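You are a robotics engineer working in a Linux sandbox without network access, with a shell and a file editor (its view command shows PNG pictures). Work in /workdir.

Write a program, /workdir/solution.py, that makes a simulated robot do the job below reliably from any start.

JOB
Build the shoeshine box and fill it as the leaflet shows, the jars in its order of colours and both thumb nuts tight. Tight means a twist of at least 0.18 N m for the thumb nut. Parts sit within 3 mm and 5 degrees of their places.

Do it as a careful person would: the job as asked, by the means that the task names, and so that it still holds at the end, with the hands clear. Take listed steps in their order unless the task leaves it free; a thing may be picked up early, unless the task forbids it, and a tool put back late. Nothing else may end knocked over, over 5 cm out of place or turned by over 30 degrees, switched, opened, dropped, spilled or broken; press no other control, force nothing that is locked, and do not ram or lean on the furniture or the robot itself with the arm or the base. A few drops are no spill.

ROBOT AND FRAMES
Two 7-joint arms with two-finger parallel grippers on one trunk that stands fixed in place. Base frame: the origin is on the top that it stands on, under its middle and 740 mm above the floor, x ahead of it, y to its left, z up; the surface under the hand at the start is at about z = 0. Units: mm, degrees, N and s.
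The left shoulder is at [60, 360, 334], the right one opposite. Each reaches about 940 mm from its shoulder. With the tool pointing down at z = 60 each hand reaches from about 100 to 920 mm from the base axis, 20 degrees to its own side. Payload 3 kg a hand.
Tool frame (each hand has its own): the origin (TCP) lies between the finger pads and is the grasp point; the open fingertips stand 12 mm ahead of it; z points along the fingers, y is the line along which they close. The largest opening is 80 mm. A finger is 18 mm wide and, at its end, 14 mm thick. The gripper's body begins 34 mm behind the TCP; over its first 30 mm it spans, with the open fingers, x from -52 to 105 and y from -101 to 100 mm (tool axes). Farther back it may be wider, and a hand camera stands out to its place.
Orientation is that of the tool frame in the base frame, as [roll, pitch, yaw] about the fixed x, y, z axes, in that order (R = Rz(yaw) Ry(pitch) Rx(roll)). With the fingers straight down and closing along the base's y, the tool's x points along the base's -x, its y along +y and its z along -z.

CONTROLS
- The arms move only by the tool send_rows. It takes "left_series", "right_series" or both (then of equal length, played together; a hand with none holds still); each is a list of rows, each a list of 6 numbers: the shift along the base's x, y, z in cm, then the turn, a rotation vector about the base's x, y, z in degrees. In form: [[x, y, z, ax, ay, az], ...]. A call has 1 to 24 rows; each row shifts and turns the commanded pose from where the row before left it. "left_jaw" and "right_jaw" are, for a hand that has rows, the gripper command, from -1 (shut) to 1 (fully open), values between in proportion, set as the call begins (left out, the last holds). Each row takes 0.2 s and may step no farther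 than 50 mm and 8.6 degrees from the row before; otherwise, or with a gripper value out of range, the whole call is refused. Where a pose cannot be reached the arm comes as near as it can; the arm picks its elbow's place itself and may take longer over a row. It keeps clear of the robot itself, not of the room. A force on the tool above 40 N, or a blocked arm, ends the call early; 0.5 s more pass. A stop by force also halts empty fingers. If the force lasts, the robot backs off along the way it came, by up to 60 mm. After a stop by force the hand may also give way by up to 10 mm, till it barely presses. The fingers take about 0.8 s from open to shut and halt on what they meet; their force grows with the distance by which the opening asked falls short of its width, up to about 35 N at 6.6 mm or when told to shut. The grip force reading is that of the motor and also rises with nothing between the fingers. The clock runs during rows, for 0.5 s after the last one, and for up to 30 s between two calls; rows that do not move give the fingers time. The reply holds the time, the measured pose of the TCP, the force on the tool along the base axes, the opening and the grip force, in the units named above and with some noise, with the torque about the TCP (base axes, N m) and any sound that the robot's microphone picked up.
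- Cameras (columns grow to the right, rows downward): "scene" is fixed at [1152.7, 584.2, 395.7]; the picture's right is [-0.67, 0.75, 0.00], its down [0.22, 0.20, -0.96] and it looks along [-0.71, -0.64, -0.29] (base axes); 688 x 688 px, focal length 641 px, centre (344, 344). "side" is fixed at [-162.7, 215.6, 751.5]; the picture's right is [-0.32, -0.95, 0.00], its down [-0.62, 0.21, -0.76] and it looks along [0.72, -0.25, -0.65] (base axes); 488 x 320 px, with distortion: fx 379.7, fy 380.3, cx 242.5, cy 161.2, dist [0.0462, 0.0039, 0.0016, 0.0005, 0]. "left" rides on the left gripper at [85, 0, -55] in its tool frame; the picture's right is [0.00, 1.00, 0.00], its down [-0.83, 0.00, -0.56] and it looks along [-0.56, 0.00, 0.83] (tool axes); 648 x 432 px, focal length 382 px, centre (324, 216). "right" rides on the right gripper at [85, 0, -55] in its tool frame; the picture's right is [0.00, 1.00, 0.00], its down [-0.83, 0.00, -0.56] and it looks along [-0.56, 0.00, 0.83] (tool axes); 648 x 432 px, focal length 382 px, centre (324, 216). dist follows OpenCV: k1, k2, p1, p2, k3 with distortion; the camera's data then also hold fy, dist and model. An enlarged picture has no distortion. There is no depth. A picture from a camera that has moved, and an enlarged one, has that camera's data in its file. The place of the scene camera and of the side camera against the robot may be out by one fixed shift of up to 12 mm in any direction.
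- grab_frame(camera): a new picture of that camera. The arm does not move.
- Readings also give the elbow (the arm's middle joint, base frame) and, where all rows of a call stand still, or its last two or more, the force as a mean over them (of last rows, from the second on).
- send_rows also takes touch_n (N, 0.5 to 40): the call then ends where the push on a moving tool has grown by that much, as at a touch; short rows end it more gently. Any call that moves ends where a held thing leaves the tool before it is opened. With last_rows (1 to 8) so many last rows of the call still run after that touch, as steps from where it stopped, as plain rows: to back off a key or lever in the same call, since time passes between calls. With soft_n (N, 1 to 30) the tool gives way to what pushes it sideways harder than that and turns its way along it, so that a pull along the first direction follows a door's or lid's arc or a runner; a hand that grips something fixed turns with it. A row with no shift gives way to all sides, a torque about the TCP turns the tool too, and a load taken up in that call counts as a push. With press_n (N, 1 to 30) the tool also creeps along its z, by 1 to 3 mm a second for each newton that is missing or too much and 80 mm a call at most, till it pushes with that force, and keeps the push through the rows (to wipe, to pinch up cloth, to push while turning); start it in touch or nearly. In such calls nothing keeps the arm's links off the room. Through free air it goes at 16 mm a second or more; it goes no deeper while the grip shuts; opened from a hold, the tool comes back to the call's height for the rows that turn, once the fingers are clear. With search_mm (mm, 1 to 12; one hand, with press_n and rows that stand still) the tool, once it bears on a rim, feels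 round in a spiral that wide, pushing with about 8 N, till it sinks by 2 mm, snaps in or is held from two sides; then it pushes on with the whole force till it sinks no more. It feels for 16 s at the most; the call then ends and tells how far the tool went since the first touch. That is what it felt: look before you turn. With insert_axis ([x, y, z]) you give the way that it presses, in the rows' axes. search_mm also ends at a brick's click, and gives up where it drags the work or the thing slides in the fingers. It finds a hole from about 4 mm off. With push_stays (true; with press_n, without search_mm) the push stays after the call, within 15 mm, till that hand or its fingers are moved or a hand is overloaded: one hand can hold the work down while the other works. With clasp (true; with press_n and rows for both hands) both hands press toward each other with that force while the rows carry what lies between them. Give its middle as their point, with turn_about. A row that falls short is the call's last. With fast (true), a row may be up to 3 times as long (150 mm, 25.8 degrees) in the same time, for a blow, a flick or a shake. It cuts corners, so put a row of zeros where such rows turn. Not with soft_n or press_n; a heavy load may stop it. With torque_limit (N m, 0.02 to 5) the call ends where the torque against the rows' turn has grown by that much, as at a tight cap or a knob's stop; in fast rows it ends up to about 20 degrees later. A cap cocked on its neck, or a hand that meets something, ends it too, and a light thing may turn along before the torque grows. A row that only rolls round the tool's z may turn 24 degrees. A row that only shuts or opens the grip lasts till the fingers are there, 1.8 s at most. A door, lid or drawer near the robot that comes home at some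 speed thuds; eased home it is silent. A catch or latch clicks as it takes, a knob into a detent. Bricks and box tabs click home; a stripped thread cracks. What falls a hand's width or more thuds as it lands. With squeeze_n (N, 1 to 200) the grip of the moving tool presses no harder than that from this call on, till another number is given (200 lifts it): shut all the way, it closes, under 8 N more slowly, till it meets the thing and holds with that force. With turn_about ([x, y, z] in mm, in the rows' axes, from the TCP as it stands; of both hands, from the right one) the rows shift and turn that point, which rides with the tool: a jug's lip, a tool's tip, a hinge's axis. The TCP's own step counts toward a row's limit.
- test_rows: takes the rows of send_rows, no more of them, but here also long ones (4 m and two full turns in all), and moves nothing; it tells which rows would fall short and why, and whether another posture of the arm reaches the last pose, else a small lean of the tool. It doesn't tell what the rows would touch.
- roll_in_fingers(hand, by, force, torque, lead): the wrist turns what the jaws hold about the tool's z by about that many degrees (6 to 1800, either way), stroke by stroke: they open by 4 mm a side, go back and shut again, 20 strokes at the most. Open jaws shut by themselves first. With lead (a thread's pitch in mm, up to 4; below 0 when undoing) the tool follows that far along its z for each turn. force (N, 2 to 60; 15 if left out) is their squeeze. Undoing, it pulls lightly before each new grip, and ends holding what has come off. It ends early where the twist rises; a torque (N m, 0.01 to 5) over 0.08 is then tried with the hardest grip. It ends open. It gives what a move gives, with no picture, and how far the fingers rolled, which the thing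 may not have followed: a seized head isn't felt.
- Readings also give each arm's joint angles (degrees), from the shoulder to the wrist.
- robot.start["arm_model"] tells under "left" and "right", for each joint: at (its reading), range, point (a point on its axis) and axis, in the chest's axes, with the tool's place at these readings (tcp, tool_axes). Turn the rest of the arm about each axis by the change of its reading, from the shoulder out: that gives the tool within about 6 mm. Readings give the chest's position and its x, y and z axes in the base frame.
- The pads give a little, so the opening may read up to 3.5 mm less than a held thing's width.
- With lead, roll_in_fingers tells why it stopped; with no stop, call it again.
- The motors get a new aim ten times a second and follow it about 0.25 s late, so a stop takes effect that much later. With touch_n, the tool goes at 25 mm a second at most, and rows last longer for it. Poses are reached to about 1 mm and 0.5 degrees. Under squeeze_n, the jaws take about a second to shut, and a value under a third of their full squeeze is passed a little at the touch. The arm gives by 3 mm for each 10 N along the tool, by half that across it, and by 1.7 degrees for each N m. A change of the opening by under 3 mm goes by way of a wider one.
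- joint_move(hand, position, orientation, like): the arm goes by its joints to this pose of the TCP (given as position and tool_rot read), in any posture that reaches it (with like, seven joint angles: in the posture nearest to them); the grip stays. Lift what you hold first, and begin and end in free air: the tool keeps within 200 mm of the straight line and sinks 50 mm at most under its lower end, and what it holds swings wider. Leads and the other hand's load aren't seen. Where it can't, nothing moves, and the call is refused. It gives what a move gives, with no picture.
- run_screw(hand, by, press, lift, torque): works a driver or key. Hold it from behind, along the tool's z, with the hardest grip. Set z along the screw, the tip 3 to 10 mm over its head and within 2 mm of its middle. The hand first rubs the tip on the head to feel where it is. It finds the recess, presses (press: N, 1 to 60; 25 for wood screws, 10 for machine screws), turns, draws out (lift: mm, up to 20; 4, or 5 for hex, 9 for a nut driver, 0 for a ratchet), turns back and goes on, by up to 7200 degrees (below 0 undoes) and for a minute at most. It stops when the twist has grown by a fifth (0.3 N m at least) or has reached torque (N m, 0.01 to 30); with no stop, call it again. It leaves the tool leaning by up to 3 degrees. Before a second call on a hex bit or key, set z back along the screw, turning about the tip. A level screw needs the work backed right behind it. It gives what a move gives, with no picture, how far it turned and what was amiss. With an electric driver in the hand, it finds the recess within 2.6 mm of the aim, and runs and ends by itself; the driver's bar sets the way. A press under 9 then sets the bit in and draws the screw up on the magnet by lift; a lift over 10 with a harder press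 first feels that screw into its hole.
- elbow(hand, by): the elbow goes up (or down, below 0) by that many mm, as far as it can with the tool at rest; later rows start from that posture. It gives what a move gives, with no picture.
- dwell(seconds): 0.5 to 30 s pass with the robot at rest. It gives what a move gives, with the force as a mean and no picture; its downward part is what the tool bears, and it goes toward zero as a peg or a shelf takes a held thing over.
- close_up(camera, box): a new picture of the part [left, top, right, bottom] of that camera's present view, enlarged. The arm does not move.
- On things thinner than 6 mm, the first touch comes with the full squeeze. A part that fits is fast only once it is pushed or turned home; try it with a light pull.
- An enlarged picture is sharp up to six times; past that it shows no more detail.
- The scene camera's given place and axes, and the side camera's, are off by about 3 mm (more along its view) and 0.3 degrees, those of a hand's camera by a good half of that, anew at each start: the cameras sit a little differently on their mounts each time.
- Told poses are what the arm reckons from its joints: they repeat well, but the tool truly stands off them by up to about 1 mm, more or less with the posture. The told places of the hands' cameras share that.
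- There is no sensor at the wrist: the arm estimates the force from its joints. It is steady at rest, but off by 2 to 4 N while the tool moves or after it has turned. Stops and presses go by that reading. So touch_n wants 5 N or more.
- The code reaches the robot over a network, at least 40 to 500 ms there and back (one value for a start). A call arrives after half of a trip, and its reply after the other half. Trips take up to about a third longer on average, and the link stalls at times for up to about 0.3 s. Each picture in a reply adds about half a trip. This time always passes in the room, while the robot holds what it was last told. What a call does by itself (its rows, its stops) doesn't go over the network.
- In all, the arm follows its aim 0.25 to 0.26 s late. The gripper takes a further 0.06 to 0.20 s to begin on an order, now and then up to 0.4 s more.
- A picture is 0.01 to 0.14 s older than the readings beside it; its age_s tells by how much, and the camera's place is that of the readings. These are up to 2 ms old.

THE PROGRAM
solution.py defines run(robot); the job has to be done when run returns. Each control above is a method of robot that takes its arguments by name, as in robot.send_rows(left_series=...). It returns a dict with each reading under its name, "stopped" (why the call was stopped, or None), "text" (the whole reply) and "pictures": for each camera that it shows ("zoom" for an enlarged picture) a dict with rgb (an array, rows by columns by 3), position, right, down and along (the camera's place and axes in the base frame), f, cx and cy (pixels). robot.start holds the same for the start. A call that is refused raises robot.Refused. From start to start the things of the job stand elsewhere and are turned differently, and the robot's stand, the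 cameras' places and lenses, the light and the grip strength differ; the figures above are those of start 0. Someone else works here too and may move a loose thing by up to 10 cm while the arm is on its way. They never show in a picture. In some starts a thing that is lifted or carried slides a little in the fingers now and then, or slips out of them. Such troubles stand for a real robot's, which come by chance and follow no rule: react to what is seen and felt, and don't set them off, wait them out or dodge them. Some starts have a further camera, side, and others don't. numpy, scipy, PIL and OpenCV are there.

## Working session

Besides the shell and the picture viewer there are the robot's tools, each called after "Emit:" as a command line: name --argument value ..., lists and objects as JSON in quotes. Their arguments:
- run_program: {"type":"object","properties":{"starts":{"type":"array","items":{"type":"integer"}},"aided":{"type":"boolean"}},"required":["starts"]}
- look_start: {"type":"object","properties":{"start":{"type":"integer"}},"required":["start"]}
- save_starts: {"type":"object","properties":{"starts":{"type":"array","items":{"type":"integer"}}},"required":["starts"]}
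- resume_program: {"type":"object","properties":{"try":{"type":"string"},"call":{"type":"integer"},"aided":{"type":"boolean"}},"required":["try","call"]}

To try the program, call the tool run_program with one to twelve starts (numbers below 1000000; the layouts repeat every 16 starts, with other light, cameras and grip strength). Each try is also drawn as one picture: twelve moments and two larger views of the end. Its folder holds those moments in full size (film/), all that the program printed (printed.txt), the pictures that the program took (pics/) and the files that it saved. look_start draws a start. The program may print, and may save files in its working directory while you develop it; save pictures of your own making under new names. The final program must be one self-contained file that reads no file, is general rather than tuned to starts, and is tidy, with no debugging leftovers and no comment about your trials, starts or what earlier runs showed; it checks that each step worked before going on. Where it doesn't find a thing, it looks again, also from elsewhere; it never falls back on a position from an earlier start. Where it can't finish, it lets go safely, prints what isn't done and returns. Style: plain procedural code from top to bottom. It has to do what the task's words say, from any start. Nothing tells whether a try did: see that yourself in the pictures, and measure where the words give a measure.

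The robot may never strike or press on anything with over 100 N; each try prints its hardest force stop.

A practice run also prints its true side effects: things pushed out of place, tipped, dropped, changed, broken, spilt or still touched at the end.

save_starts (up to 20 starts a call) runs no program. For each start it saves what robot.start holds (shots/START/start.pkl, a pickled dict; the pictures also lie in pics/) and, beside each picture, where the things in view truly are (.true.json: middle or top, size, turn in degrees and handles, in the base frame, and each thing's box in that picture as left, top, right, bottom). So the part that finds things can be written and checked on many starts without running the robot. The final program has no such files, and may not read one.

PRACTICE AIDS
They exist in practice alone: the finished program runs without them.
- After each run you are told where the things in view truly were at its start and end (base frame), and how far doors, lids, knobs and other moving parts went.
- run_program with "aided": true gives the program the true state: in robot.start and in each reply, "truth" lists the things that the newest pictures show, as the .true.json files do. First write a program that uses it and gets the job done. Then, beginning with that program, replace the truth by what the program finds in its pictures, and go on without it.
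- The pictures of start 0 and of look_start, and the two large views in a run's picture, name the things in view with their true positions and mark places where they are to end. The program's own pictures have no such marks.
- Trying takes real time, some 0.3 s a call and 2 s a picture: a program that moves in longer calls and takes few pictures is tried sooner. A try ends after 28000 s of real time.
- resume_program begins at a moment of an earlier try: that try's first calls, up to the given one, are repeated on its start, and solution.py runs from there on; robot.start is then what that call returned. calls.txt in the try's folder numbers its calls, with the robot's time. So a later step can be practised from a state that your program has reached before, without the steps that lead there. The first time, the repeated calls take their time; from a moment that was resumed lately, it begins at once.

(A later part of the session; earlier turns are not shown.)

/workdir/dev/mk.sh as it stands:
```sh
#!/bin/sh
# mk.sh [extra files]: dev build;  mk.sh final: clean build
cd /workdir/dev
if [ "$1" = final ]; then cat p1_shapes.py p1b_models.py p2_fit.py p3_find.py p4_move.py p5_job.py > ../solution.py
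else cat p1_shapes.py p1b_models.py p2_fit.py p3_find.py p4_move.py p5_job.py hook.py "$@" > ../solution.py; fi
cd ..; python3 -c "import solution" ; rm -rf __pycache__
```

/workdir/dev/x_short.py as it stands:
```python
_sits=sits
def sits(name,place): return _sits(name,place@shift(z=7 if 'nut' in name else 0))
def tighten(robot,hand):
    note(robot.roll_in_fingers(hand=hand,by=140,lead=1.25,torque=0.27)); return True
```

```bash
cd /workdir/dev; cat p2_fit.py p3_find.py
```

```text
# ---------------------------------------------------------------- what is known

things = {}     # name: its kind, what it is on (a hand, "frame" or None) and its pose on that
mounts = {}     # camera: how it truly sits, against its told place
readings = {}   # the newest readings of the robot


def tool_pose(hand):
    pose = shift(*readings[hand + "_position"])
    pose[:3, :3] = Rotation.from_euler("xyz", readings[hand + "_tool_rot"], degrees=True).as_matrix()
    return pose


def opening(hand):
    return readings[hand + "_gripper_width"]


def carrier_pose(carrier, view=None):
    if carrier in HANDS:
        return view["tools"][carrier] if view else tool_pose(carrier)
    return things[carrier]["pose"] if carrier else np.eye(4)


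def pose_of(name, view=None):
    """A thing's pose in the base frame, now or when the view was taken."""
    return carrier_pose(things[name]["on"], view) @ things[name]["pose"]


def shape_of(name, view=None):
    thing = things[name]
    if thing["kind"] == "hand":
        return hand_model(round(view["openings"][thing["on"]] if view else opening(thing["on"])))
    return MODELS[thing["kind"]]


def attach(name, carrier):
    """From now on the thing moves with that carrier."""
    things[name].update(pose=inverse(carrier_pose(carrier)) @ pose_of(name), on=carrier)


# ---------------------------------------------------------------- pictures

def make_view(picture, camera):
    told = shift(*picture["position"])
    told[:3, :3] = Rotation.from_matrix(np.column_stack([picture[k] for k in ("right", "down", "along")])).as_matrix()
    image = cv2.GaussianBlur(np.asarray(picture["rgb"], np.float32), (0, 0), 0.7)
    smooth = cv2.blur(image, (1, 7))
    return {"camera": camera, "image": image, "grain": np.median(length(smooth[:, 2:] - smooth[:, :-2])) / 2,
            "f": picture["f"], "centre": np.array([picture["cx"], picture["cy"]]) - 0.5, "told": told,
            "tools": {hand: tool_pose(hand) for hand in HANDS}, "openings": {hand: opening(hand) for hand in HANDS}}


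def eye_pose(view):
    return view["told"] @ mounts[view["camera"]]


def project(view, points):
    """Pixels and depths of points."""
    local = carry(inverse(eye_pose(view)), points)
    depth = np.maximum(local[..., 2], 1e-3)
    return view["centre"] + view["f"] * local[..., :2] / depth[..., None], depth


def in_picture(view, pixels, margin=3):
    inside = (pixels >= margin) & (pixels < np.array(view["image"].shape[1::-1]) - 1 - margin)
    return inside[..., 0] & inside[..., 1]


def colours_at(view, pixels):
    pixels = pixels.astype(np.float32)
    return cv2.remap(view["image"], pixels[..., 0], pixels[..., 1], cv2.INTER_LINEAR, borderMode=cv2.BORDER_REPLICATE)


def hidden(points, eye, shape, pose, margin):
    """Which points the shape, grown by the margin, hides from the eye."""
    points, eye = carry(inverse(pose), points), carry(inverse(pose), eye)
    result = np.zeros(len(points), bool)
    for planes in shape["solids"]:
        outside = points @ planes[:, :3].T + planes[:, 3] - margin
        slope = (eye - points) @ planes[:, :3].T + 1e-9
        crossing = -outside / slope
        enters = np.where(slope < 0, crossing, 0).max(axis=1).clip(0)
        leaves = np.where(slope > 0, crossing, 1).min(axis=1)
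        result |= (enters < leaves) & (leaves < 1)
    return result


def wire(shape, pose, eye):
    """Points, directions and lengths of a shape's edge samples, with its tubes' outlines as the eye sees them."""
    points, tangents, spans = [shape["points"]], [shape["tangents"]], [shape["spans"]]
    local = carry(inverse(pose), eye)
    for x, y, radius, z0, z1 in shape["tubes"]:
        distance = np.hypot(local[0] - x, local[1] - y)
        if distance > radius:
            heights = np.linspace(z0 + 0.5, z1 - 0.5, int((z1 - z0) / 0.83))
            for side in (-1, 1):
                angle = np.arctan2(local[1] - y, local[0] - x) + side * np.arccos(radius / distance)
                points.append([(x + radius * np.cos(angle), y + radius * np.sin(angle), z) for z in heights])
                tangents.append(np.tile([0, 0, 1], (len(heights), 1)))
                spans.append(np.full(len(heights), 0.83))
    return carry(pose, np.vstack(points)), np.vstack(tangents) @ pose[:3, :3].T, np.concatenate(spans)


def covered(view, points, name, by_itself):
    """Which of a thing's points other things hide in the view."""
    pixels = project(view, points)[0]
    result = np.zeros(len(points), bool)
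    for other in things:
        shape, pose = shape_of(other, view), pose_of(other, view)
        corners, depth = project(view, carry(pose, shape["corners"]))
        near = np.all((pixels > corners.min(0) - 9) & (pixels < corners.max(0) + 9), axis=1) | (depth.min() < 1)
        near &= ~result
        if near.any() and (by_itself or other != name):
            margin = -0.12 if other == name else 0.6 if things[other]["kind"] == "hand" else -0.3
            result[near] = hidden(points[near], eye_pose(view)[:3, 3], shape, pose, margin)
    return result


def visible_edges(view, name):
    """A thing's edge samples that the view shows, some five pixels apart."""
    points, tangents, spans = wire(shape_of(name, view), pose_of(name, view), eye_pose(view)[:3, 3])
    pixels, depth = project(view, points)
    along = project(view, points + 0.1 * tangents)[0] - pixels
    run = length(along) * 10 * spans
    index = np.flatnonzero((np.diff(np.cumsum(run) // 5, prepend=0) > 0) & in_picture(view, pixels) & (depth > 20))
    index = index[~covered(view, points[index], name, True)]
    along = along[index] / length(along[index])[:, None]
    return {"points": points[index], "pixels": pixels[index], "along": along, "across": along[:, ::-1] * [1, -1],
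            "scale": view["f"] / depth[index], "run": np.maximum(run[index], 5)}


def faintest(view, colours):
    """The change of colour a pixel below which grain and shading can pass for an edge."""
    return 0.4 + 2 * view["grain"] + 0.016 * colours.mean(axis=-1)


def edge_candidates(view, edges, reach):
    """Offsets (pixels) and strengths (0 to 1) of the picture's edges across each sample, within reach (mm)."""
    half = int(min(reach * edges["scale"].max(), 70)) + 4
    steps = np.arange(-half, half + 1)
    lines = edges["pixels"][:, None] + steps[:, None] * edges["across"][:, None]
    profile = np.mean([colours_at(view, lines + side * edges["along"][:, None]) for side in (-3, -1.5, 0, 1.5, 3)], 0)
    slope = length(profile[:, 2:] - profile[:, :-2]) / 2
    before, here, after = slope[:, :-2], slope[:, 1:-1], slope[:, 2:]
    offsets = steps[2:-2] + (0.5 * (after - before) / np.maximum(2 * here - before - after, 1e-6)).clip(-0.5, 0.5)
    contrast = here / faintest(view, profile[:, 2:-2])
    rival = cv2.dilate(here, np.ones((1, 9), np.uint8))
    strength = contrast ** 3 / (1 + contrast ** 3) * (here / (rival + 1e-6)) ** 2
    strength *= (here >= before) & (here > after) & in_picture(view, lines[:, 2:-2], 1)
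    return offsets, strength


def support(view, name, slack=0.5):
    """The share of a thing's visible edges that the picture bears out, and their length (mm)."""
    edges = visible_edges(view, name)
    if len(edges["points"]) < 4:
        return 0.0, 0.0
    offsets, strength = edge_candidates(view, edges, 2 * slack)
    width = np.hypot(slack * edges["scale"], 0.8)[:, None]
    found = (strength * np.exp(-0.5 * (offsets / width) ** 2)).max(axis=1)
    weights = edges["run"] / edges["scale"]
    return float(np.average(found, weights=weights)), float(weights.sum())


# ---------------------------------------------------------------- fitting models to pictures

def edge_equations(view, name, unknowns, reach):
    """How each unknown moves a thing's edge samples across the picture, and what lies there."""
    edges = visible_edges(view, name)
    if len(edges["points"]) < 3:
        return None
    slant = ((edges["pixels"] - view["centre"]) * edges["across"]).sum(axis=1) / view["f"]
    pull = edges["scale"][:, None] * np.column_stack([edges["across"], -slant]) @ eye_pose(view)[:3, :3].T
    rows = np.zeros((len(pull), len(unknowns), 6))
    for column, mover in enumerate(unknowns):
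        if mover in (name, things[name]["on"], view["camera"]):
            sign, axes = (1, pose_of(mover, view)) if mover in things else (-1, eye_pose(view))
            arm, force = carry(inverse(axes), edges["points"]), pull @ axes[:3, :3]
            rows[:, column] = sign * np.hstack([force, np.radians(np.cross(arm, force))])
    offsets, strength = edge_candidates(view, edges, reach)
    return {"rows": rows.reshape(len(pull), -1), "offsets": offsets, "strength": strength,
            "scale": edges["scale"], "share": edges["run"] / (12 * edges["scale"] + 15)}


def fit(views, spreads, reach):
    """Moves things (and the scene camera) till the wire models lie on the pictures' edges.

    spreads tells for each how far it may be off: three shifts and three turns, in its own axes.
    Returns how unsure each of these still is.
    """
    unknowns = list(spreads)
    names = [name for name, thing in things.items() if name in spreads or thing["on"] in spreads] or list(things)
    stiffness = 1 / np.concatenate([spreads[name] for name in unknowns]) ** 2
    total = np.zeros(len(stiffness))
    for span in (reach, max(reach / 2.5, 1.0), 0.8):
        blocks = [edge_equations(view, name, unknowns, span) for view in views for name in names]
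        step = np.zeros(len(total))
        for blur in np.geomspace(span / 2, max(span / 8, 0.15), 10):
            matrix, vector = np.diag(stiffness), -stiffness * total
            for block in filter(None, blocks):
                width = np.hypot(blur * block["scale"], 0.7)[:, None]
                miss = block["offsets"] - (block["rows"] @ step)[:, None]
                votes = block["strength"] * np.exp(-0.5 * (miss / width) ** 2)
                vote = votes.sum(axis=1) + 1e-9
                weight = vote / (vote + 0.25) * block["share"] / ((0.15 * block["scale"]) ** 2 + 0.35 ** 2)
                matrix += block["rows"].T @ (weight[:, None] * block["rows"])
                vector += block["rows"].T @ (weight * (votes * block["offsets"]).sum(axis=1) / vote)
            step = np.linalg.solve(matrix, vector)
        total += step
        for name, change in zip(unknowns, step.reshape(-1, 6)):
            store, key = (things[name], "pose") if name in things else (mounts, name)
            store[key] = store[key] @ shift(*change[:3]) @ turn(*change[3:])
    return dict(zip(unknowns, np.sqrt(np.diag(np.linalg.inv(matrix))).reshape(-1, 6)))


# ---------------------------------------------------------------- searching pictures

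def lattice(xs, ys, zs):
    return np.stack(np.meshgrid(xs, ys, zs), axis=-1).reshape(-1, 3).astype(float)


# A paint is its share of red less that of blue, its share of green (percent) and its log brightness,
# then how far each of them may differ.
PAINTS = {
    "wood": ((24, 32.4, 0.0), (5, 1.5, 0.6)), "dark wood": ((27, 30.9, -0.55), (13, 2, 0.65)),
    "pale wood": ((20, 33.9, 0.25), (3.5, 1.5, 0.4)), "brass": ((40, 37.7, 0.0), (8, 3, 0.7)),
    "iron": ((0, 33.2, 0.3), (4, 2, 0.6)), "bristle": ((3, 33, -1.5), (9, 4, 0.7)),
    "paper": ((2, 33.5, 0.3), (5, 2, 0.6)), "black": ((1, 33.3, -0.85), (5, 2.5, 0.5)),
    "red": ((32, 23.3, -0.3), (12, 5, 0.6)), "blue": ((-29, 28.2, -0.4), (12, 4, 0.6)),
}
# Points in each kind of thing that show its paint.
PAINTED = {
    "frame": lattice((-129, 129), (-80, 80), (8, 60)),
    "jar holder": lattice((-98, -34, 34, 98), (-19, 19), (12,)),
    "brush holder": lattice((-100, -74, 74, 100), (-17, 17), (12,)),
    "top bar": lattice((-125, -60, 60, 125), (-12, 12), (8,)),
    "side panel": lattice((-110, -30, 30, 110), (0,), (35, 46)),
    "end panel": lattice((-22, 0, 22), (0,), (90, 114)),
    "jar": lattice((-12, 0, 12), (-12, 12), (42,)),
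    "dauber": lattice((-6, 0, 6), (-6, 0, 6), (97,)),
    "brush": lattice((-50, -17, 17, 50), (-9, 9), (30,)),
    "nut": lattice((-6, 6), (-6, 6), (10,)),
    "footrest": lattice((-49.4, -20, 26.4, 53.4), (-10, 10), (30,)),
    "leaflet": carry(turn(x=LEAFLET_SLOPE), lattice((-195, -95, 40, 192), (30, 70), (0,))),
}


def paint_match(view, colours, paint):
    """How well colours agree with a paint (0 to 1), judged against the white of the camera's own fingers."""
    hand = view["camera"]
    side = view["openings"][hand] / 2 + 12
    fingers = project(view, carry(view["tools"][hand], lattice((8.7,), (-side, side), (-2, 2, 6))))[0]
    balanced = (colours + 1) / np.median(colours_at(view, fingers[None])[0] + 1, axis=0)
    shares = balanced @ [[100, 0], [0, 100], [-100, 0]] / balanced.sum(axis=-1, keepdims=True)
    brightness = np.log((colours.mean(axis=-1, keepdims=True) + 1) / np.median(view["image"].mean(axis=2)))
    middle, spread = PAINTS[paint]
    return np.exp(-0.5 * length((np.concatenate([shares, brightness], axis=-1) - middle) / spread) ** 4)


def edge_maps(view, name, slack):
    """For each of eight directions, how plainly an edge that no other thing accounts for runs near each pixel."""
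    image = view["image"]
    gx, gy = (cv2.Sobel(image, cv2.CV_32F, 1 - k, k) / 8 for k in (0, 1))
    xx, yy, xy = (gx * gx).sum(axis=2), (gy * gy).sum(axis=2), (gx * gy).sum(axis=2)
    contrast = np.sqrt(xx + yy) / (1.5 * faintest(view, image))
    for other in things.keys() - {name}:
        for column, row in visible_edges(view, other)["pixels"].round():
            cv2.circle(contrast, (int(column), int(row)), 3, 0, -1)
    normal = 0.5 * np.arctan2(2 * xy, xx - yy)
    disc = cv2.getStructuringElement(cv2.MORPH_ELLIPSE, (2 * slack + 1,) * 2)
    maps = [contrast ** 2 / (1 + contrast ** 2) * np.sin(normal - k * np.pi / 8) ** 10 for k in range(8)]
    return np.array([cv2.GaussianBlur(cv2.dilate(m, disc), (0, 0), slack) for m in maps])


def look_up(view, maps, pixels, *layers):
    column, row = np.moveaxis(pixels.round().clip(0, np.array(maps.shape[:-3:-1]) - 1).astype(int), -1, 0)
    return maps[(*layers, row, column)] * in_picture(view, pixels)


def agreement(view, maps, name, pose, offsets, samples):
    """For each offset from the pose, how well the view's paint and edges go with the thing standing there."""
    shape, eye = shape_of(name), eye_pose(view)[:3, 3]
    spots = project(view, carry(pose, PAINTED[things[name]["kind"]]) + offsets[:, None])[0]
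    paint = 0.3 + look_up(view, maps[0], spots).mean(axis=1)
    if not samples:
        return paint
    points, tangents, spans = wire(shape, pose, eye)
    run = np.cumsum(spans * length(np.cross(tangents, points - eye)))
    index = np.searchsorted(run, np.linspace(0, run[-1], samples, endpoint=False))
    index = index[~hidden(points[index], eye, shape, pose, -0.12)]
    pixels, ahead = (project(view, points[index] + step * tangents[index] + offsets[:, None])[0] for step in (0, 1))
    ways = np.round(np.angle((ahead - pixels) @ [1, 1j]) * 8 / np.pi).astype(int) % 8
    return paint * (0.1 + look_up(view, maps[1], pixels, ways).sum(axis=1) / (len(index) + 1))


def scan(views, name, poses, offsets, slack, count):
    """The best few of all these poses with all these offsets."""
    maps = [(paint_match(view, view["image"], things[name]["paint"]), edge_maps(view, name, slack)) for view in views]
    finds = []
    for pose in poses:
        places = offsets
        for used, samples, kept in ((1, 0, 2500), (1, 40, 200), (len(views), 200, 40)):
            score = np.prod([agreement(views[k], maps[k], name, pose, places, samples) for k in range(used)], axis=0)
            best = np.argsort(-score)[:kept]
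            score, places = score[best], places[best]
        finds += [(value, shift(*place) @ pose) for value, place in zip(score, places)]
    tried, chosen = [], []
    for _, pose in sorted(finds, key=lambda find: -find[0])[:400]:
        corners = carry(pose, shape_of(name)["corners"])
        if len(chosen) < count and all(length(corners - other).mean() > 7 for other in tried):
            tried.append(corners)
            chosen += [] if taken(name, pose) else [pose]
    return chosen


def taken(name, pose):
    """Whether the thing would stick in another that lies loose."""
    points = carry(pose, shape_of(name)["skin"][::9])
    inside = np.zeros(len(points), bool)
    for other in things:
        if other != name and not things[other]["on"]:
            local = carry(inverse(pose_of(other)), points)
            for planes in shape_of(other)["solids"]:
                inside |= (local @ planes[:, :3].T + planes[:, 3]).max(axis=1) < (-5 if other == "frame" else 2)
    return inside.mean() > 0.2


def likeness(views, name):
    """How well all the views that show a thing bear out its edges and its paint, from 0 to 1."""
    scores, extents = np.array([support(view, name) for view in views]).T
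    for k, view in enumerate(views):
        spots = carry(pose_of(name, view), PAINTED[things[name]["kind"]])
        pixels = project(view, spots)[0]
        shown = in_picture(view, pixels) & ~covered(view, spots, name, False)
        if view["camera"] in HANDS and shown.any():
            scores[k] *= 0.5 + 0.5 * paint_match(view, colours_at(view, pixels[None, shown]), things[name]["paint"]).mean()
    return scores[extents >= 0.4 * extents.max()].min()


def settle_on_best(views, name, poses, spread, reach):
    """Fits a thing from each of the poses, keeps the best result and returns its likeness."""
    results = [(0.0, things[name]["pose"])]
    for pose in poses:
        things[name]["pose"] = inverse(carrier_pose(things[name]["on"], views[0])) @ pose
        fit(views, {name: spread}, reach)
        if not taken(name, pose_of(name, views[0])):
            results.append((likeness(views, name), things[name]["pose"]))
    score, things[name]["pose"] = max(results, key=lambda result: result[0])
    return score
```

```bash
cd /workdir/dev; cat off.py show.py rep.py; cat ../mont.py; ./mk.sh x_short.py
```

```text
# offline helpers
import json,pickle,sys,time,glob,os
from PIL import Image
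os.chdir('/workdir/dev')
exec(''.join(open(f).read() for f in ['p1_shapes.py','p1b_models.py','p2_fit.py','p3_find.py','p4_move.py','p5_job.py','dbg.py'] if os.path.exists(f)))
from meas import save
np.set_printoptions(suppress=True,linewidth=200,precision=2)
def reset():
    for st in (things,mounts,readings): st.clear()
    mounts.update({c:np.eye(4) for c in (*HANDS,'scene')})
    things.update({h+' hand':{'kind':'hand','pose':np.eye(4),'on':h} for h in HANDS})
def old_survey(s):
    reset(); S=pickle.load(open(f'../runs/008_start{s}/survey.pkl','rb')); mounts.update(S['mounts']); V={}
    for k,v in S['views'].items():
        im=v['image'].astype(np.float32); sm=cv2.blur(im,(1,7))
        V[k]=dict(camera=v['camera'],image=im,grain=np.median(length(sm[:,2:]-sm[:,:-2]))/2,f=v['f'],centre=v['centre'],told=v['told']['eye'],tools={h:v['told'][h] for h in HANDS},openings={h:80 for h in HANDS})
    return V
KIND={'shine box frame':'frame','buffing brush':'brush','thumb nut':'nut'}
def truth_of(s):
    out={}
    for f in glob.glob(f'../shots/{s}/pics/*.true.json'):
        for t in json.load(open(f))['things']:
            n=KIND.get(t['name'],t['name']).replace(' shoe cream','')
            out[(n,tuple(t['centre']))]=shift(*t['centre'][:2],t['foot_top_z'][0])@turn(z=t['yaw'])
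    return [(k[0],p) for k,p in out.items()]
import copy
def thaw(v):
    v=dict(v); v['image']=cv2.GaussianBlur(cv2.imdecode(v['jpg'],1).astype(np.float32),(0,0),0.7); return v
_L={}
def entry(run,k,when='after'):
    if run not in _L: _L.clear(); _L[run]=pickle.load(open(glob.glob(f'../runs/{run}/log.pkl')[0],'rb'))
    e=_L[run]['log'][k]; reset(); t,m=copy.deepcopy(e[when]); things.clear(); things.update(t); mounts.update(m); readings.update(e['readings'])
    return [thaw(v) for v in e['views']],e
def survey_of(s):
    reset(); S=pickle.load(open(f'../runs/010_start{s}/survey.pkl','rb')); mounts.update(S['mounts'])
    for h in HANDS: readings[h+'_gripper_width']=80
    return {k:[thaw(v) for v in vs] for k,vs in S['views'].items()}
def ortho(v,P,u0,u1,w0,w1,s=6,g=5):
    u,w=np.meshgrid(np.arange(u0,u1,1/s),np.arange(w1,w0,-1/s))
    q=project(v,carry(P,np.stack([u,0*u,w],-1)))[0].astype(np.float32)
    im=cv2.remap(v['image'],q[...,0],q[...,1],cv2.INTER_CUBIC); im=(255*np.clip(im/np.percentile(im,99),0,1)**.7).astype(np.uint8); ov=im.copy()
    for k in range(-300,300,g):
        cv2.line(ov,(0,int((w1-k)*s)),(9999,int((w1-k)*s)),(0,255,255)); cv2.line(ov,(int((k-u0)*s),0),(int((k-u0)*s),9999),(0,255,255))
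    im=cv2.addWeighted(im,.8,ov,.2,0)
    for k in range(-300,300,2*g): cv2.putText(im,str(k),(0,int((w1-k)*s)),0,.35,(255,255,0)); cv2.putText(im,str(k),(int((k-u0)*s),10),0,.35,(255,255,0))
    return im
def facing(v,p):
    d=eye_pose(v)[:3,3]-p; return shift(*p)@turn(z=np.degrees(np.arctan2(d[1],d[0]))+90)
exec(open('/workdir/dev/off.py').read())
ims=[]
for a in sys.argv[1:]:
    if '_' in a: run=a; continue
    k,*w=a.split(':'); V,e=entry(run,int(k))
    for v in ([V[int(w[0])]] if w else V):
        im=overlay(v); ims.append(im[:432,:648] if v['camera']!='scene' else im[128:560,20:668])
save(ims,2 if len(ims)<=6 else 3)
def rep(f,*pairs):
    s=open('/workdir/dev/'+f).read()
    for a,b in zip(pairs[::2],pairs[1::2]):
        assert s.count(a)==1,(f,a,s.count(a))
        s=s.replace(a,b)
    open('/workdir/dev/'+f,'w').write(s)
def redef(f,name,new):
    import re
    s=open('/workdir/dev/'+f).read()
    m=re.search(r'^def '+name+r'\(.*?(?=^\S|\Z)',s,re.S|re.M); assert m,name
    s=s[:m.start()]+(new.strip('\n')+'\n\n\n' if new else '')+s[m.end():]
    open('/workdir/dev/'+f,'w').write(s)
import sys
from PIL import Image
import numpy as np
# usage: mont.py out cols scale gamma files...
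out,cols,scale,gam=sys.argv[1],int(sys.argv[2]),float(sys.argv[3]),float(sys.argv[4])
ims=[Image.open(f).convert('RGB') for f in sys.argv[5:]]
ims=[i.resize((int(i.width*scale),int(i.height*scale)),Image.LANCZOS) for i in ims]
w=max(i.width for i in ims);h=max(i.height for i in ims)
m=Image.new('RGB',(w*cols,h*((len(ims)+cols-1)//cols)))
for k,i in enumerate(ims): m.paste(i,(w*(k%cols),h*(k//cols)))
m=Image.fromarray((255*(np.asarray(m)/255.)**gam).astype(np.uint8))
m.save(out)
```

Emit:
run_program --starts '[17,18,19,20,21,22,23,24]'

```text
start 17: the program ran to its end; ended at 535 s after 302 calls; force stops 0; side effects: none; picture: runs/013_start17/film.png
truly, at the start (base frame, mm): shine box frame middle [480.0, -88.0, 81.0], turned 89.0 degrees; side panel middle [500.0, -403.0, 34.0], turned 90.0 degrees; end panel middle [412.0, -403.0, 70.0], turned 90.0 degrees; dauber middle [361.0, 272.0, 61.0], turned -88.0 degrees; side panel middle [456.0, -403.0, 34.0], turned 90.0 degrees; end panel middle [368.0, -403.0, 70.0], turned 90.0 degrees; dauber middle [359.0, 327.0, 61.0], turned -88.0 degrees; jar holder middle [615.0, 226.0, 17.0], turned 92.0 degrees; brush holder middle [529.0, 223.0, 17.0], turned 92.0 degrees; black shoe cream jar middle [446.0, 220.0, 33.0], turned -88.0 degrees; red shoe cream jar middle [443.0, 305.0, 33.0], turned -88.0 degrees; blue shoe cream jar middle [449.0, 135.0, 33.0], turned -88.0 degrees; buffing brush middle [365.0, 158.0, 29.0], turned 92.0 degrees; top bar middle [560.0, -403.0, 23.0], turned 90.0 degrees; footrest middle [637.0, -448.0, 28.0], turned 90.0 degrees; thumb nut middle [637.0, -341.0, 16.0], turned -90.0 degrees
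truly, at the end (base frame, mm): shine box frame middle [482.0, -88.0, 81.0], turned 89.0 degrees; side panel middle [500.0, -403.0, 34.0], turned 90.0 degrees; end panel middle [412.0, -403.0, 70.0], turned 90.0 degrees; dauber middle [361.0, 272.0, 61.0], turned -88.0 degrees; side panel middle [456.0, -403.0, 34.0], turned 90.0 degrees; end panel middle [368.0, -403.0, 70.0], turned 90.0 degrees; dauber middle [444.0, -172.0, 66.0], turned 166.0 degrees; jar holder middle [518.0, -89.0, 22.0], turned 89.0 degrees; brush holder middle [446.0, -87.0, 22.0], turned 89.0 degrees; black shoe cream jar middle [517.0, -158.0, 38.0], turned -104.0 degrees; red shoe cream jar middle [518.0, -90.0, 38.0], turned -27.0 degrees; blue shoe cream jar middle [519.0, -22.0, 38.0], turned -107.0 degrees; buffing brush middle [446.0, -86.0, 34.0], turned 89.0 degrees; top bar middle [560.0, -403.0, 23.0], turned 90.0 degrees; footrest middle [637.0, -448.0, 28.0], turned 90.0 degrees; thumb nut middle [637.0, -341.0, 16.0], turned -90.0 degrees
last: ['second dauber'] #141 take(left,blue jar)=False; #147 locate(blue jar)=True; #193 sits(brush)=False[-1.  -0.   1.9 -1.6  1.  -1.1]; #202 locate(brush)=True; #213 measure(right,brush)=0.48; #216 measure(right,brush)=0.42; #251 take(left,second dauber)=False; #257 locate(second dauber)=True; #262 take(left,second dauber)=False; #268 locate(second dauber)=True; #273 take(left,second dauber)=False; #279 locate(second

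start 18: the program ran to its end; ended at 433 s after 252 calls; force stops 0; side effects: none; picture: runs/013_start18/film.png
truly, at the start (base frame, mm): shine box frame middle [500.0, -93.0, 81.0], turned 90.0 degrees; side panel middle [500.0, -403.0, 34.0], turned 90.0 degrees; end panel middle [412.0, -403.0, 70.0], turned 90.0 degrees; dauber middle [389.0, 262.0, 61.0], turned -86.0 degrees; side panel middle [456.0, -403.0, 34.0], turned 90.0 degrees; end panel middle [368.0, -403.0, 70.0], turned 90.0 degrees; dauber middle [385.0, 316.0, 61.0], turned -86.0 degrees; jar holder middle [644.0, 225.0, 17.0], turned 94.0 degrees; brush holder middle [559.0, 219.0, 17.0], turned 94.0 degrees; black shoe cream jar middle [476.0, 213.0, 33.0], turned -86.0 degrees; red shoe cream jar middle [470.0, 298.0, 33.0], turned -86.0 degrees; blue shoe cream jar middle [482.0, 128.0, 33.0], turned -86.0 degrees; buffing brush middle [397.0, 147.0, 29.0], turned 94.0 degrees; top bar middle [560.0, -403.0, 23.0], turned 90.0 degrees; footrest middle [637.0, -448.0, 28.0], turned 90.0 degrees; thumb nut middle [637.0, -341.0, 16.0], turned -90.0 degrees
truly, at the end (base frame, mm): shine box frame middle [501.0, -93.0, 81.0], turned 90.0 degrees; side panel middle [500.0, -403.0, 34.0], turned 90.0 degrees; end panel middle [412.0, -403.0, 70.0], turned 90.0 degrees; dauber middle [388.0, 264.0, 61.0], turned -87.0 degrees; side panel middle [456.0, -403.0, 34.0], turned 90.0 degrees; end panel middle [368.0, -403.0, 70.0], turned 90.0 degrees; dauber middle [385.0, 316.0, 61.0], turned -86.0 degrees; jar holder middle [538.0, -94.0, 22.0], turned 90.0 degrees; brush holder middle [466.0, -93.0, 22.0], turned 90.0 degrees; black shoe cream jar middle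 [537.0, -162.0, 38.0], turned -99.0 degrees; red shoe cream jar middle [538.0, -94.0, 38.0], turned -98.0 degrees; blue shoe cream jar middle [538.0, -27.0, 38.0], turned -99.0 degrees; buffing brush middle [466.0, -90.0, 42.0], turned 91.0 degrees; top bar middle [560.0, -403.0, 23.0], turned 90.0 degrees; footrest middle [637.0, -448.0, 28.0], turned 90.0 degrees; thumb nut middle [637.0, -341.0, 16.0], turned -90.0 degrees
last: ['brush'] #53 measure(left,jar holder)=0.41; #114 take(left,red jar)=False; #121 locate(red jar)=True; #172 measure(left,brush)=0.45; #182 measure(left,brush)=0.43; #191 locate(brush)=True; #202 measure(right,brush)=0.45; #205 measure(right,brush)=0.38; #212 measure(right,brush)=0.37; #218 locate(brush)=True; #223 take(right,brush)=False; #229 locate(brush)=True; #234 take(right,brush)=False; #240 locate(br

start 19: the program ran to its end; ended at 193 s after 115 calls; force stops 0; side effects: none; picture: runs/013_start19/film.png
truly, at the start (base frame, mm): shine box frame middle [474.0, -86.0, 81.0], turned 85.0 degrees; side panel middle [500.0, -403.0, 34.0], turned 90.0 degrees; end panel middle [412.0, -403.0, 70.0], turned 90.0 degrees; dauber middle [385.0, 272.0, 61.0], turned -90.0 degrees; side panel middle [456.0, -403.0, 34.0], turned 90.0 degrees; end panel middle [368.0, -403.0, 70.0], turned 90.0 degrees; dauber middle [385.0, 327.0, 61.0], turned -90.0 degrees; jar holder middle [637.0, 217.0, 17.0], turned 90.0 degrees; brush holder middle [551.0, 217.0, 17.0], turned 90.0 degrees; black shoe cream jar middle [468.0, 217.0, 33.0], turned -90.0 degrees; red shoe cream jar middle [468.0, 302.0, 33.0], turned -90.0 degrees; blue shoe cream jar middle [468.0, 132.0, 33.0], turned -90.0 degrees; buffing brush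 middle [385.0, 157.0, 29.0], turned 90.0 degrees; top bar middle [560.0, -403.0, 23.0], turned 90.0 degrees; footrest middle [637.0, -448.0, 28.0], turned 90.0 degrees; thumb nut middle [637.0, -341.0, 16.0], turned -90.0 degrees
truly, at the end (base frame, mm): shine box frame middle [474.0, -86.0, 81.0], turned 85.0 degrees; side panel middle [500.0, -403.0, 34.0], turned 90.0 degrees; end panel middle [412.0, -403.0, 70.0], turned 90.0 degrees; dauber middle [385.0, 272.0, 61.0], turned -90.0 degrees; side panel middle [456.0, -403.0, 34.0], turned 90.0 degrees; end panel middle [368.0, -403.0, 70.0], turned 90.0 degrees; dauber middle [385.0, 327.0, 61.0], turned -90.0 degrees; jar holder middle [616.0, 253.0, 17.0], turned 90.0 degrees; brush holder middle [550.0, 217.0, 17.0], turned 90.0 degrees; black shoe cream jar middle [468.0, 217.0, 33.0], turned -90.0 degrees; red shoe cream jar middle [468.0, 302.0, 33.0], turned -90.0 degrees; blue shoe cream jar middle [468.0, 132.0, 33.0], turned -90.0 degrees; buffing brush middle [385.0, 157.0, 29.0], turned 90.0 degrees; top bar middle [560.0, -403.0, 23.0], turned 90.0 degrees; footrest middle [637.0, -448.0, 28.0], turned 90.0 degrees; thumb nut middle [637.0, -341.0, 16.0], turned -90.0 degrees
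last: ['jar holder'] #47 take(left,jar holder)=False; #54 locate(jar holder)=True; #62 take(left,jar holder)=False; #69 locate(jar holder)=True; #77 take(left,jar holder)=False; #84 locate(jar holder)=True; #92 take(left,jar holder)=False; #99 locate(jar holder)=True; #107 take(left,jar holder)=False; #114 locate(jar holder)=True

start 20: the program ran to its end; ended at 499 s after 288 calls; force stops 0; side effects: none; picture: runs/013_start20/film.png
truly, at the start (base frame, mm): shine box frame middle [478.0, -88.0, 81.0], turned 90.0 degrees; side panel middle [500.0, -403.0, 34.0], turned 90.0 degrees; end panel middle [412.0, -403.0, 70.0], turned 90.0 degrees; dauber middle [385.0, 272.0, 61.0], turned -90.0 degrees; side panel middle [456.0, -403.0, 34.0], turned 90.0 degrees; end panel middle [368.0, -403.0, 70.0], turned 90.0 degrees; dauber middle [385.0, 327.0, 61.0], turned -90.0 degrees; jar holder middle [637.0, 217.0, 17.0], turned 90.0 degrees; brush holder middle [551.0, 217.0, 17.0], turned 90.0 degrees; black shoe cream jar middle [468.0, 217.0, 33.0], turned -90.0 degrees; red shoe cream jar middle [468.0, 302.0, 33.0], turned -90.0 degrees; blue shoe cream jar middle [468.0, 132.0, 33.0], turned -90.0 degrees; buffing brush middle [385.0, 157.0, 29.0], turned 90.0 degrees; top bar middle [560.0, -403.0, 23.0], turned 90.0 degrees; footrest middle [637.0, -448.0, 28.0], turned 90.0 degrees; thumb nut middle [637.0, -341.0, 16.0], turned -90.0 degrees
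truly, at the end (base frame, mm): shine box frame middle [480.0, -88.0, 81.0], turned 90.0 degrees; side panel middle [500.0, -403.0, 34.0], turned 90.0 degrees; end panel middle [412.0, -403.0, 70.0], turned 90.0 degrees; dauber middle [385.0, 271.0, 61.0], turned -90.0 degrees; side panel middle [456.0, -403.0, 34.0], turned 90.0 degrees; end panel middle [368.0, -403.0, 70.0], turned 90.0 degrees; dauber middle [385.0, 327.0, 61.0], turned -90.0 degrees; jar holder middle [516.0, -89.0, 22.0], turned 90.0 degrees; brush holder middle [443.0, -88.0, 22.0], turned 90.0 degrees; black shoe cream jar middle [515.0, -157.0, 38.0], turned -104.0 degrees; red shoe cream jar middle [516.0, -89.0, 38.0], turned -29.0 degrees; blue shoe cream jar middle [516.0, -21.0, 38.0], turned -103.0 degrees; buffing brush middle [443.0, -88.0, 34.0], turned 91.0 degrees; top bar middle [560.0, -403.0, 23.0], turned 90.0 degrees; footrest middle [637.0, -448.0, 28.0], turned 90.0 degrees; thumb nut middle [637.0, -341.0, 16.0], turned -90.0 degrees
last: ['brush'] #160 measure(left,brush)=0.41; #163 measure(left,brush)=0.45; #166 measure(left,brush)=0.44; #173 measure(left,brush)=0.43; #182 locate(brush)=True; #193 measure(right,brush)=0.48; #196 measure(right,brush)=0.42; #202 measure(right,brush)=0.47; #208 locate(brush)=True; #219 measure(right,brush)=0.42; #222 measure(right,brush)=0.46; #228 measure(right,brush)=0.33; #234 locate(brush)=True; #245 meas

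start 21: the program ran to its end; ended at 382 s after 234 calls; force stops 0; side effects: none; picture: runs/013_start21/film.png
truly, at the start (base frame, mm): shine box frame middle [500.0, -93.0, 81.0], turned 90.0 degrees; side panel middle [500.0, -403.0, 34.0], turned 90.0 degrees; end panel middle [412.0, -403.0, 70.0], turned 90.0 degrees; dauber middle [385.0, 272.0, 61.0], turned -90.0 degrees; side panel middle [456.0, -403.0, 34.0], turned 90.0 degrees; end panel middle [368.0, -403.0, 70.0], turned 90.0 degrees; dauber middle [385.0, 327.0, 61.0], turned -90.0 degrees; jar holder middle [637.0, 217.0, 17.0], turned 90.0 degrees; brush holder middle [551.0, 217.0, 17.0], turned 90.0 degrees; black shoe cream jar middle [468.0, 217.0, 33.0], turned -90.0 degrees; red shoe cream jar middle [468.0, 302.0, 33.0], turned -90.0 degrees; blue shoe cream jar middle [468.0, 132.0, 33.0], turned -90.0 degrees; buffing brush middle [385.0, 157.0, 29.0], turned 90.0 degrees; top bar middle [560.0, -403.0, 23.0], turned 90.0 degrees; footrest middle [637.0, -448.0, 28.0], turned 90.0 degrees; thumb nut middle [637.0, -341.0, 16.0], turned -90.0 degrees
truly, at the end (base frame, mm): shine box frame middle [502.0, -93.0, 81.0], turned 90.0 degrees; side panel middle [500.0, -403.0, 34.0], turned 90.0 degrees; end panel middle [412.0, -403.0, 70.0], turned 90.0 degrees; dauber middle [383.0, 274.0, 61.0], turned -92.0 degrees; side panel middle [456.0, -403.0, 34.0], turned 90.0 degrees; end panel middle [368.0, -403.0, 70.0], turned 90.0 degrees; dauber middle [385.0, 327.0, 61.0], turned -90.0 degrees; jar holder middle [538.0, -94.0, 22.0], turned 90.0 degrees; brush holder middle [466.0, -93.0, 22.0], turned 90.0 degrees; black shoe cream jar middle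 [538.0, -162.0, 38.0], turned -103.0 degrees; red shoe cream jar middle [538.0, -94.0, 38.0], turned -26.0 degrees; blue shoe cream jar middle [538.0, -26.0, 38.0], turned -103.0 degrees; buffing brush middle [467.0, -87.0, 42.0], turned 89.0 degrees; top bar middle [560.0, -403.0, 23.0], turned 90.0 degrees; footrest middle [637.0, -448.0, 28.0], turned 90.0 degrees; thumb nut middle [637.0, -341.0, 16.0], turned -90.0 degrees
last: ['brush'] #147 take(left,brush)=False; #153 locate(brush)=True; #158 take(left,brush)=False; #164 locate(brush)=True; #186 sits(brush)=False[-1.   4.   1.1  6.7  0.2 -0.6]; #195 locate(brush)=True; #206 measure(right,brush)=0.45; #209 measure(right,brush)=0.46; #216 measure(right,brush)=0.32; #222 locate(brush)=True; #227 take(right,brush)=False; #233 locate(brush)=True

start 22: the program ran to its end; ended at 474 s after 296 calls; force stops 0; side effects: none; picture: runs/013_start22/film.png
truly, at the start (base frame, mm): shine box frame middle [500.0, -93.0, 81.0], turned 90.0 degrees; side panel middle [500.0, -403.0, 34.0], turned 90.0 degrees; end panel middle [412.0, -403.0, 70.0], turned 90.0 degrees; dauber middle [379.0, 270.0, 61.0], turned -91.0 degrees; side panel middle [456.0, -403.0, 34.0], turned 90.0 degrees; end panel middle [368.0, -403.0, 70.0], turned 90.0 degrees; dauber middle [380.0, 325.0, 61.0], turned -91.0 degrees; jar holder middle [631.0, 212.0, 17.0], turned 89.0 degrees; brush holder middle [545.0, 213.0, 17.0], turned 89.0 degrees; black shoe cream jar middle [462.0, 214.0, 33.0], turned -91.0 degrees; red shoe cream jar middle [463.0, 299.0, 33.0], turned -91.0 degrees; blue shoe cream jar middle [461.0, 129.0, 33.0], turned -91.0 degrees; buffing brush middle [378.0, 155.0, 29.0], turned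 89.0 degrees; top bar middle [560.0, -403.0, 23.0], turned 90.0 degrees; footrest middle [637.0, -448.0, 28.0], turned 90.0 degrees; thumb nut middle [637.0, -341.0, 16.0], turned -90.0 degrees
truly, at the end (base frame, mm): shine box frame middle [502.0, -93.0, 81.0], turned 90.0 degrees; side panel middle [500.0, -403.0, 34.0], turned 90.0 degrees; end panel middle [412.0, -403.0, 70.0], turned 90.0 degrees; dauber middle [379.0, 269.0, 61.0], turned -90.0 degrees; side panel middle [456.0, -403.0, 34.0], turned 90.0 degrees; end panel middle [368.0, -403.0, 70.0], turned 90.0 degrees; dauber middle [380.0, 325.0, 61.0], turned -91.0 degrees; jar holder middle [538.0, -94.0, 22.0], turned 90.0 degrees; brush holder middle [466.0, -92.0, 22.0], turned 90.0 degrees; black shoe cream jar middle [538.0, -162.0, 38.0], turned -102.0 degrees; red shoe cream jar middle [538.0, -94.0, 38.0], turned -32.0 degrees; blue shoe cream jar middle [539.0, -26.0, 38.0], turned -103.0 degrees; buffing brush middle [467.0, -91.0, 34.0], turned 90.0 degrees; top bar middle [560.0, -403.0, 23.0], turned 90.0 degrees; footrest middle [637.0, -448.0, 28.0], turned 90.0 degrees; thumb nut middle [637.0, -341.0, 16.0], turned -90.0 degrees
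last: ['brush'] #67 take(left,brush holder)=False; #73 locate(brush holder)=True; #166 measure(left,brush)=0.43; #169 measure(left,brush)=0.45; #177 measure(left,brush)=0.47; #186 locate(brush)=True; #197 measure(right,brush)=0.49; #200 measure(right,brush)=0.49; #207 measure(right,brush)=0.45; #213 locate(brush)=True; #224 measure(right,brush)=0.41; #227 measure(right,brush)=0.47; #236 measure(right,brush)=0.43;

start 23: the program ran to its end; ended at 234 s after 115 calls; force stops 0; side effects: none; picture: runs/013_start23/film.png
truly, at the start (base frame, mm): shine box frame middle [500.0, -93.0, 81.0], turned 90.0 degrees; side panel middle [500.0, -403.0, 34.0], turned 90.0 degrees; end panel middle [412.0, -403.0, 70.0], turned 90.0 degrees; dauber middle [375.0, 267.0, 61.0], turned -87.0 degrees; side panel middle [456.0, -403.0, 34.0], turned 90.0 degrees; end panel middle [368.0, -403.0, 70.0], turned 90.0 degrees; dauber middle [372.0, 322.0, 61.0], turned -87.0 degrees; jar holder middle [630.0, 225.0, 17.0], turned 93.0 degrees; brush holder middle [544.0, 221.0, 17.0], turned 93.0 degrees; black shoe cream jar middle [461.0, 217.0, 33.0], turned -87.0 degrees; red shoe cream jar middle [456.0, 302.0, 33.0], turned -87.0 degrees; blue shoe cream jar middle [465.0, 132.0, 33.0], turned -87.0 degrees; buffing brush middle [381.0, 153.0, 29.0], turned 93.0 degrees; top bar middle [560.0, -403.0, 23.0], turned 90.0 degrees; footrest middle [637.0, -448.0, 28.0], turned 90.0 degrees; thumb nut middle [637.0, -341.0, 16.0], turned -90.0 degrees
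truly, at the end (base frame, mm): shine box frame middle [500.0, -93.0, 81.0], turned 90.0 degrees; side panel middle [500.0, -403.0, 34.0], turned 90.0 degrees; end panel middle [412.0, -403.0, 70.0], turned 90.0 degrees; dauber middle [375.0, 267.0, 61.0], turned -87.0 degrees; side panel middle [456.0, -403.0, 34.0], turned 90.0 degrees; end panel middle [368.0, -403.0, 70.0], turned 90.0 degrees; dauber middle [372.0, 322.0, 61.0], turned -87.0 degrees; jar holder middle [614.0, 251.0, 17.0], turned 93.0 degrees; brush holder middle [543.0, 221.0, 17.0], turned 93.0 degrees; black shoe cream jar middle [461.0, 217.0, 33.0], turned -87.0 degrees; red shoe cream jar middle [456.0, 302.0, 33.0], turned -87.0 degrees; blue shoe cream jar middle [465.0, 132.0, 33.0], turned -87.0 degrees; buffing brush middle [381.0, 153.0, 29.0], turned 93.0 degrees; top bar middle [560.0, -403.0, 23.0], turned 90.0 degrees; footrest middle [637.0, -448.0, 28.0], turned 90.0 degrees; thumb nut middle [637.0, -341.0, 16.0], turned -90.0 degrees
last: ['jar holder'] #47 take(left,jar holder)=False; #54 locate(jar holder)=True; #62 take(left,jar holder)=False; #69 locate(jar holder)=True; #77 take(left,jar holder)=False; #84 locate(jar holder)=True; #92 take(left,jar holder)=False; #99 locate(jar holder)=True; #107 take(left,jar holder)=False; #114 locate(jar holder)=True

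start 24: the program ran to its end; ended at 555 s after 287 calls; force stops 0; side effects: none; picture: runs/013_start24/film.png
truly, at the start (base frame, mm): shine box frame middle [492.0, -89.0, 81.0], turned 88.0 degrees; side panel middle [498.0, -452.0, 34.0], turned 89.0 degrees; end panel middle [410.0, -450.0, 70.0], turned 89.0 degrees; dauber middle [384.0, 275.0, 61.0], turned -91.0 degrees; side panel middle [454.0, -451.0, 34.0], turned 89.0 degrees; end panel middle [366.0, -449.0, 70.0], turned 89.0 degrees; dauber middle [385.0, 330.0, 61.0], turned -91.0 degrees; jar holder middle [635.0, 215.0, 17.0], turned 89.0 degrees; brush holder middle [549.0, 217.0, 17.0], turned 89.0 degrees; black shoe cream jar middle [466.0, 219.0, 33.0], turned -91.0 degrees; red shoe cream jar middle [467.0, 304.0, 33.0], turned -91.0 degrees; blue shoe cream jar middle [464.0, 134.0, 33.0], turned -91.0 degrees; buffing brush middle [381.0, 160.0, 29.0], turned 89.0 degrees; top bar middle [558.0, -453.0, 23.0], turned 89.0 degrees; footrest middle [634.0, -499.0, 28.0], turned 89.0 degrees; thumb nut middle [636.0, -392.0, 16.0], turned -91.0 degrees
truly, at the end (base frame, mm): shine box frame middle [494.0, -89.0, 81.0], turned 88.0 degrees; side panel middle [498.0, -452.0, 34.0], turned 89.0 degrees; end panel middle [410.0, -450.0, 70.0], turned 89.0 degrees; dauber middle [382.0, 278.0, 61.0], turned -91.0 degrees; side panel middle [454.0, -451.0, 34.0], turned 89.0 degrees; end panel middle [366.0, -449.0, 70.0], turned 89.0 degrees; dauber middle [385.0, 331.0, 61.0], turned -91.0 degrees; jar holder middle [530.0, -91.0, 22.0], turned 88.0 degrees; brush holder middle [458.0, -88.0, 22.0], turned 87.0 degrees; black shoe cream jar middle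 [527.0, -159.0, 38.0], turned -109.0 degrees; red shoe cream jar middle [530.0, -92.0, 38.0], turned -35.0 degrees; blue shoe cream jar middle [533.0, -24.0, 38.0], turned -91.0 degrees; buffing brush middle [458.0, -87.0, 34.0], turned 87.0 degrees; top bar middle [558.0, -453.0, 23.0], turned 89.0 degrees; footrest middle [634.0, -499.0, 28.0], turned 89.0 degrees; thumb nut middle [636.0, -392.0, 16.0], turned -91.0 degrees
last: ['brush'] #47 take(left,jar holder)=False; #54 locate(jar holder)=True; #169 take(left,brush)=False; #175 locate(brush)=True; #196 sits(brush)=False[-0.6  3.5  1.3  6.8  0.4 -0.5]; #205 locate(brush)=True; #216 measure(right,brush)=0.41; #219 measure(right,brush)=0.43; #222 measure(right,brush)=0.45; #228 measure(right,brush)=0.49; #234 locate(brush)=True; #245 measure(right,brush)=0.46; #248 measure(right,
```

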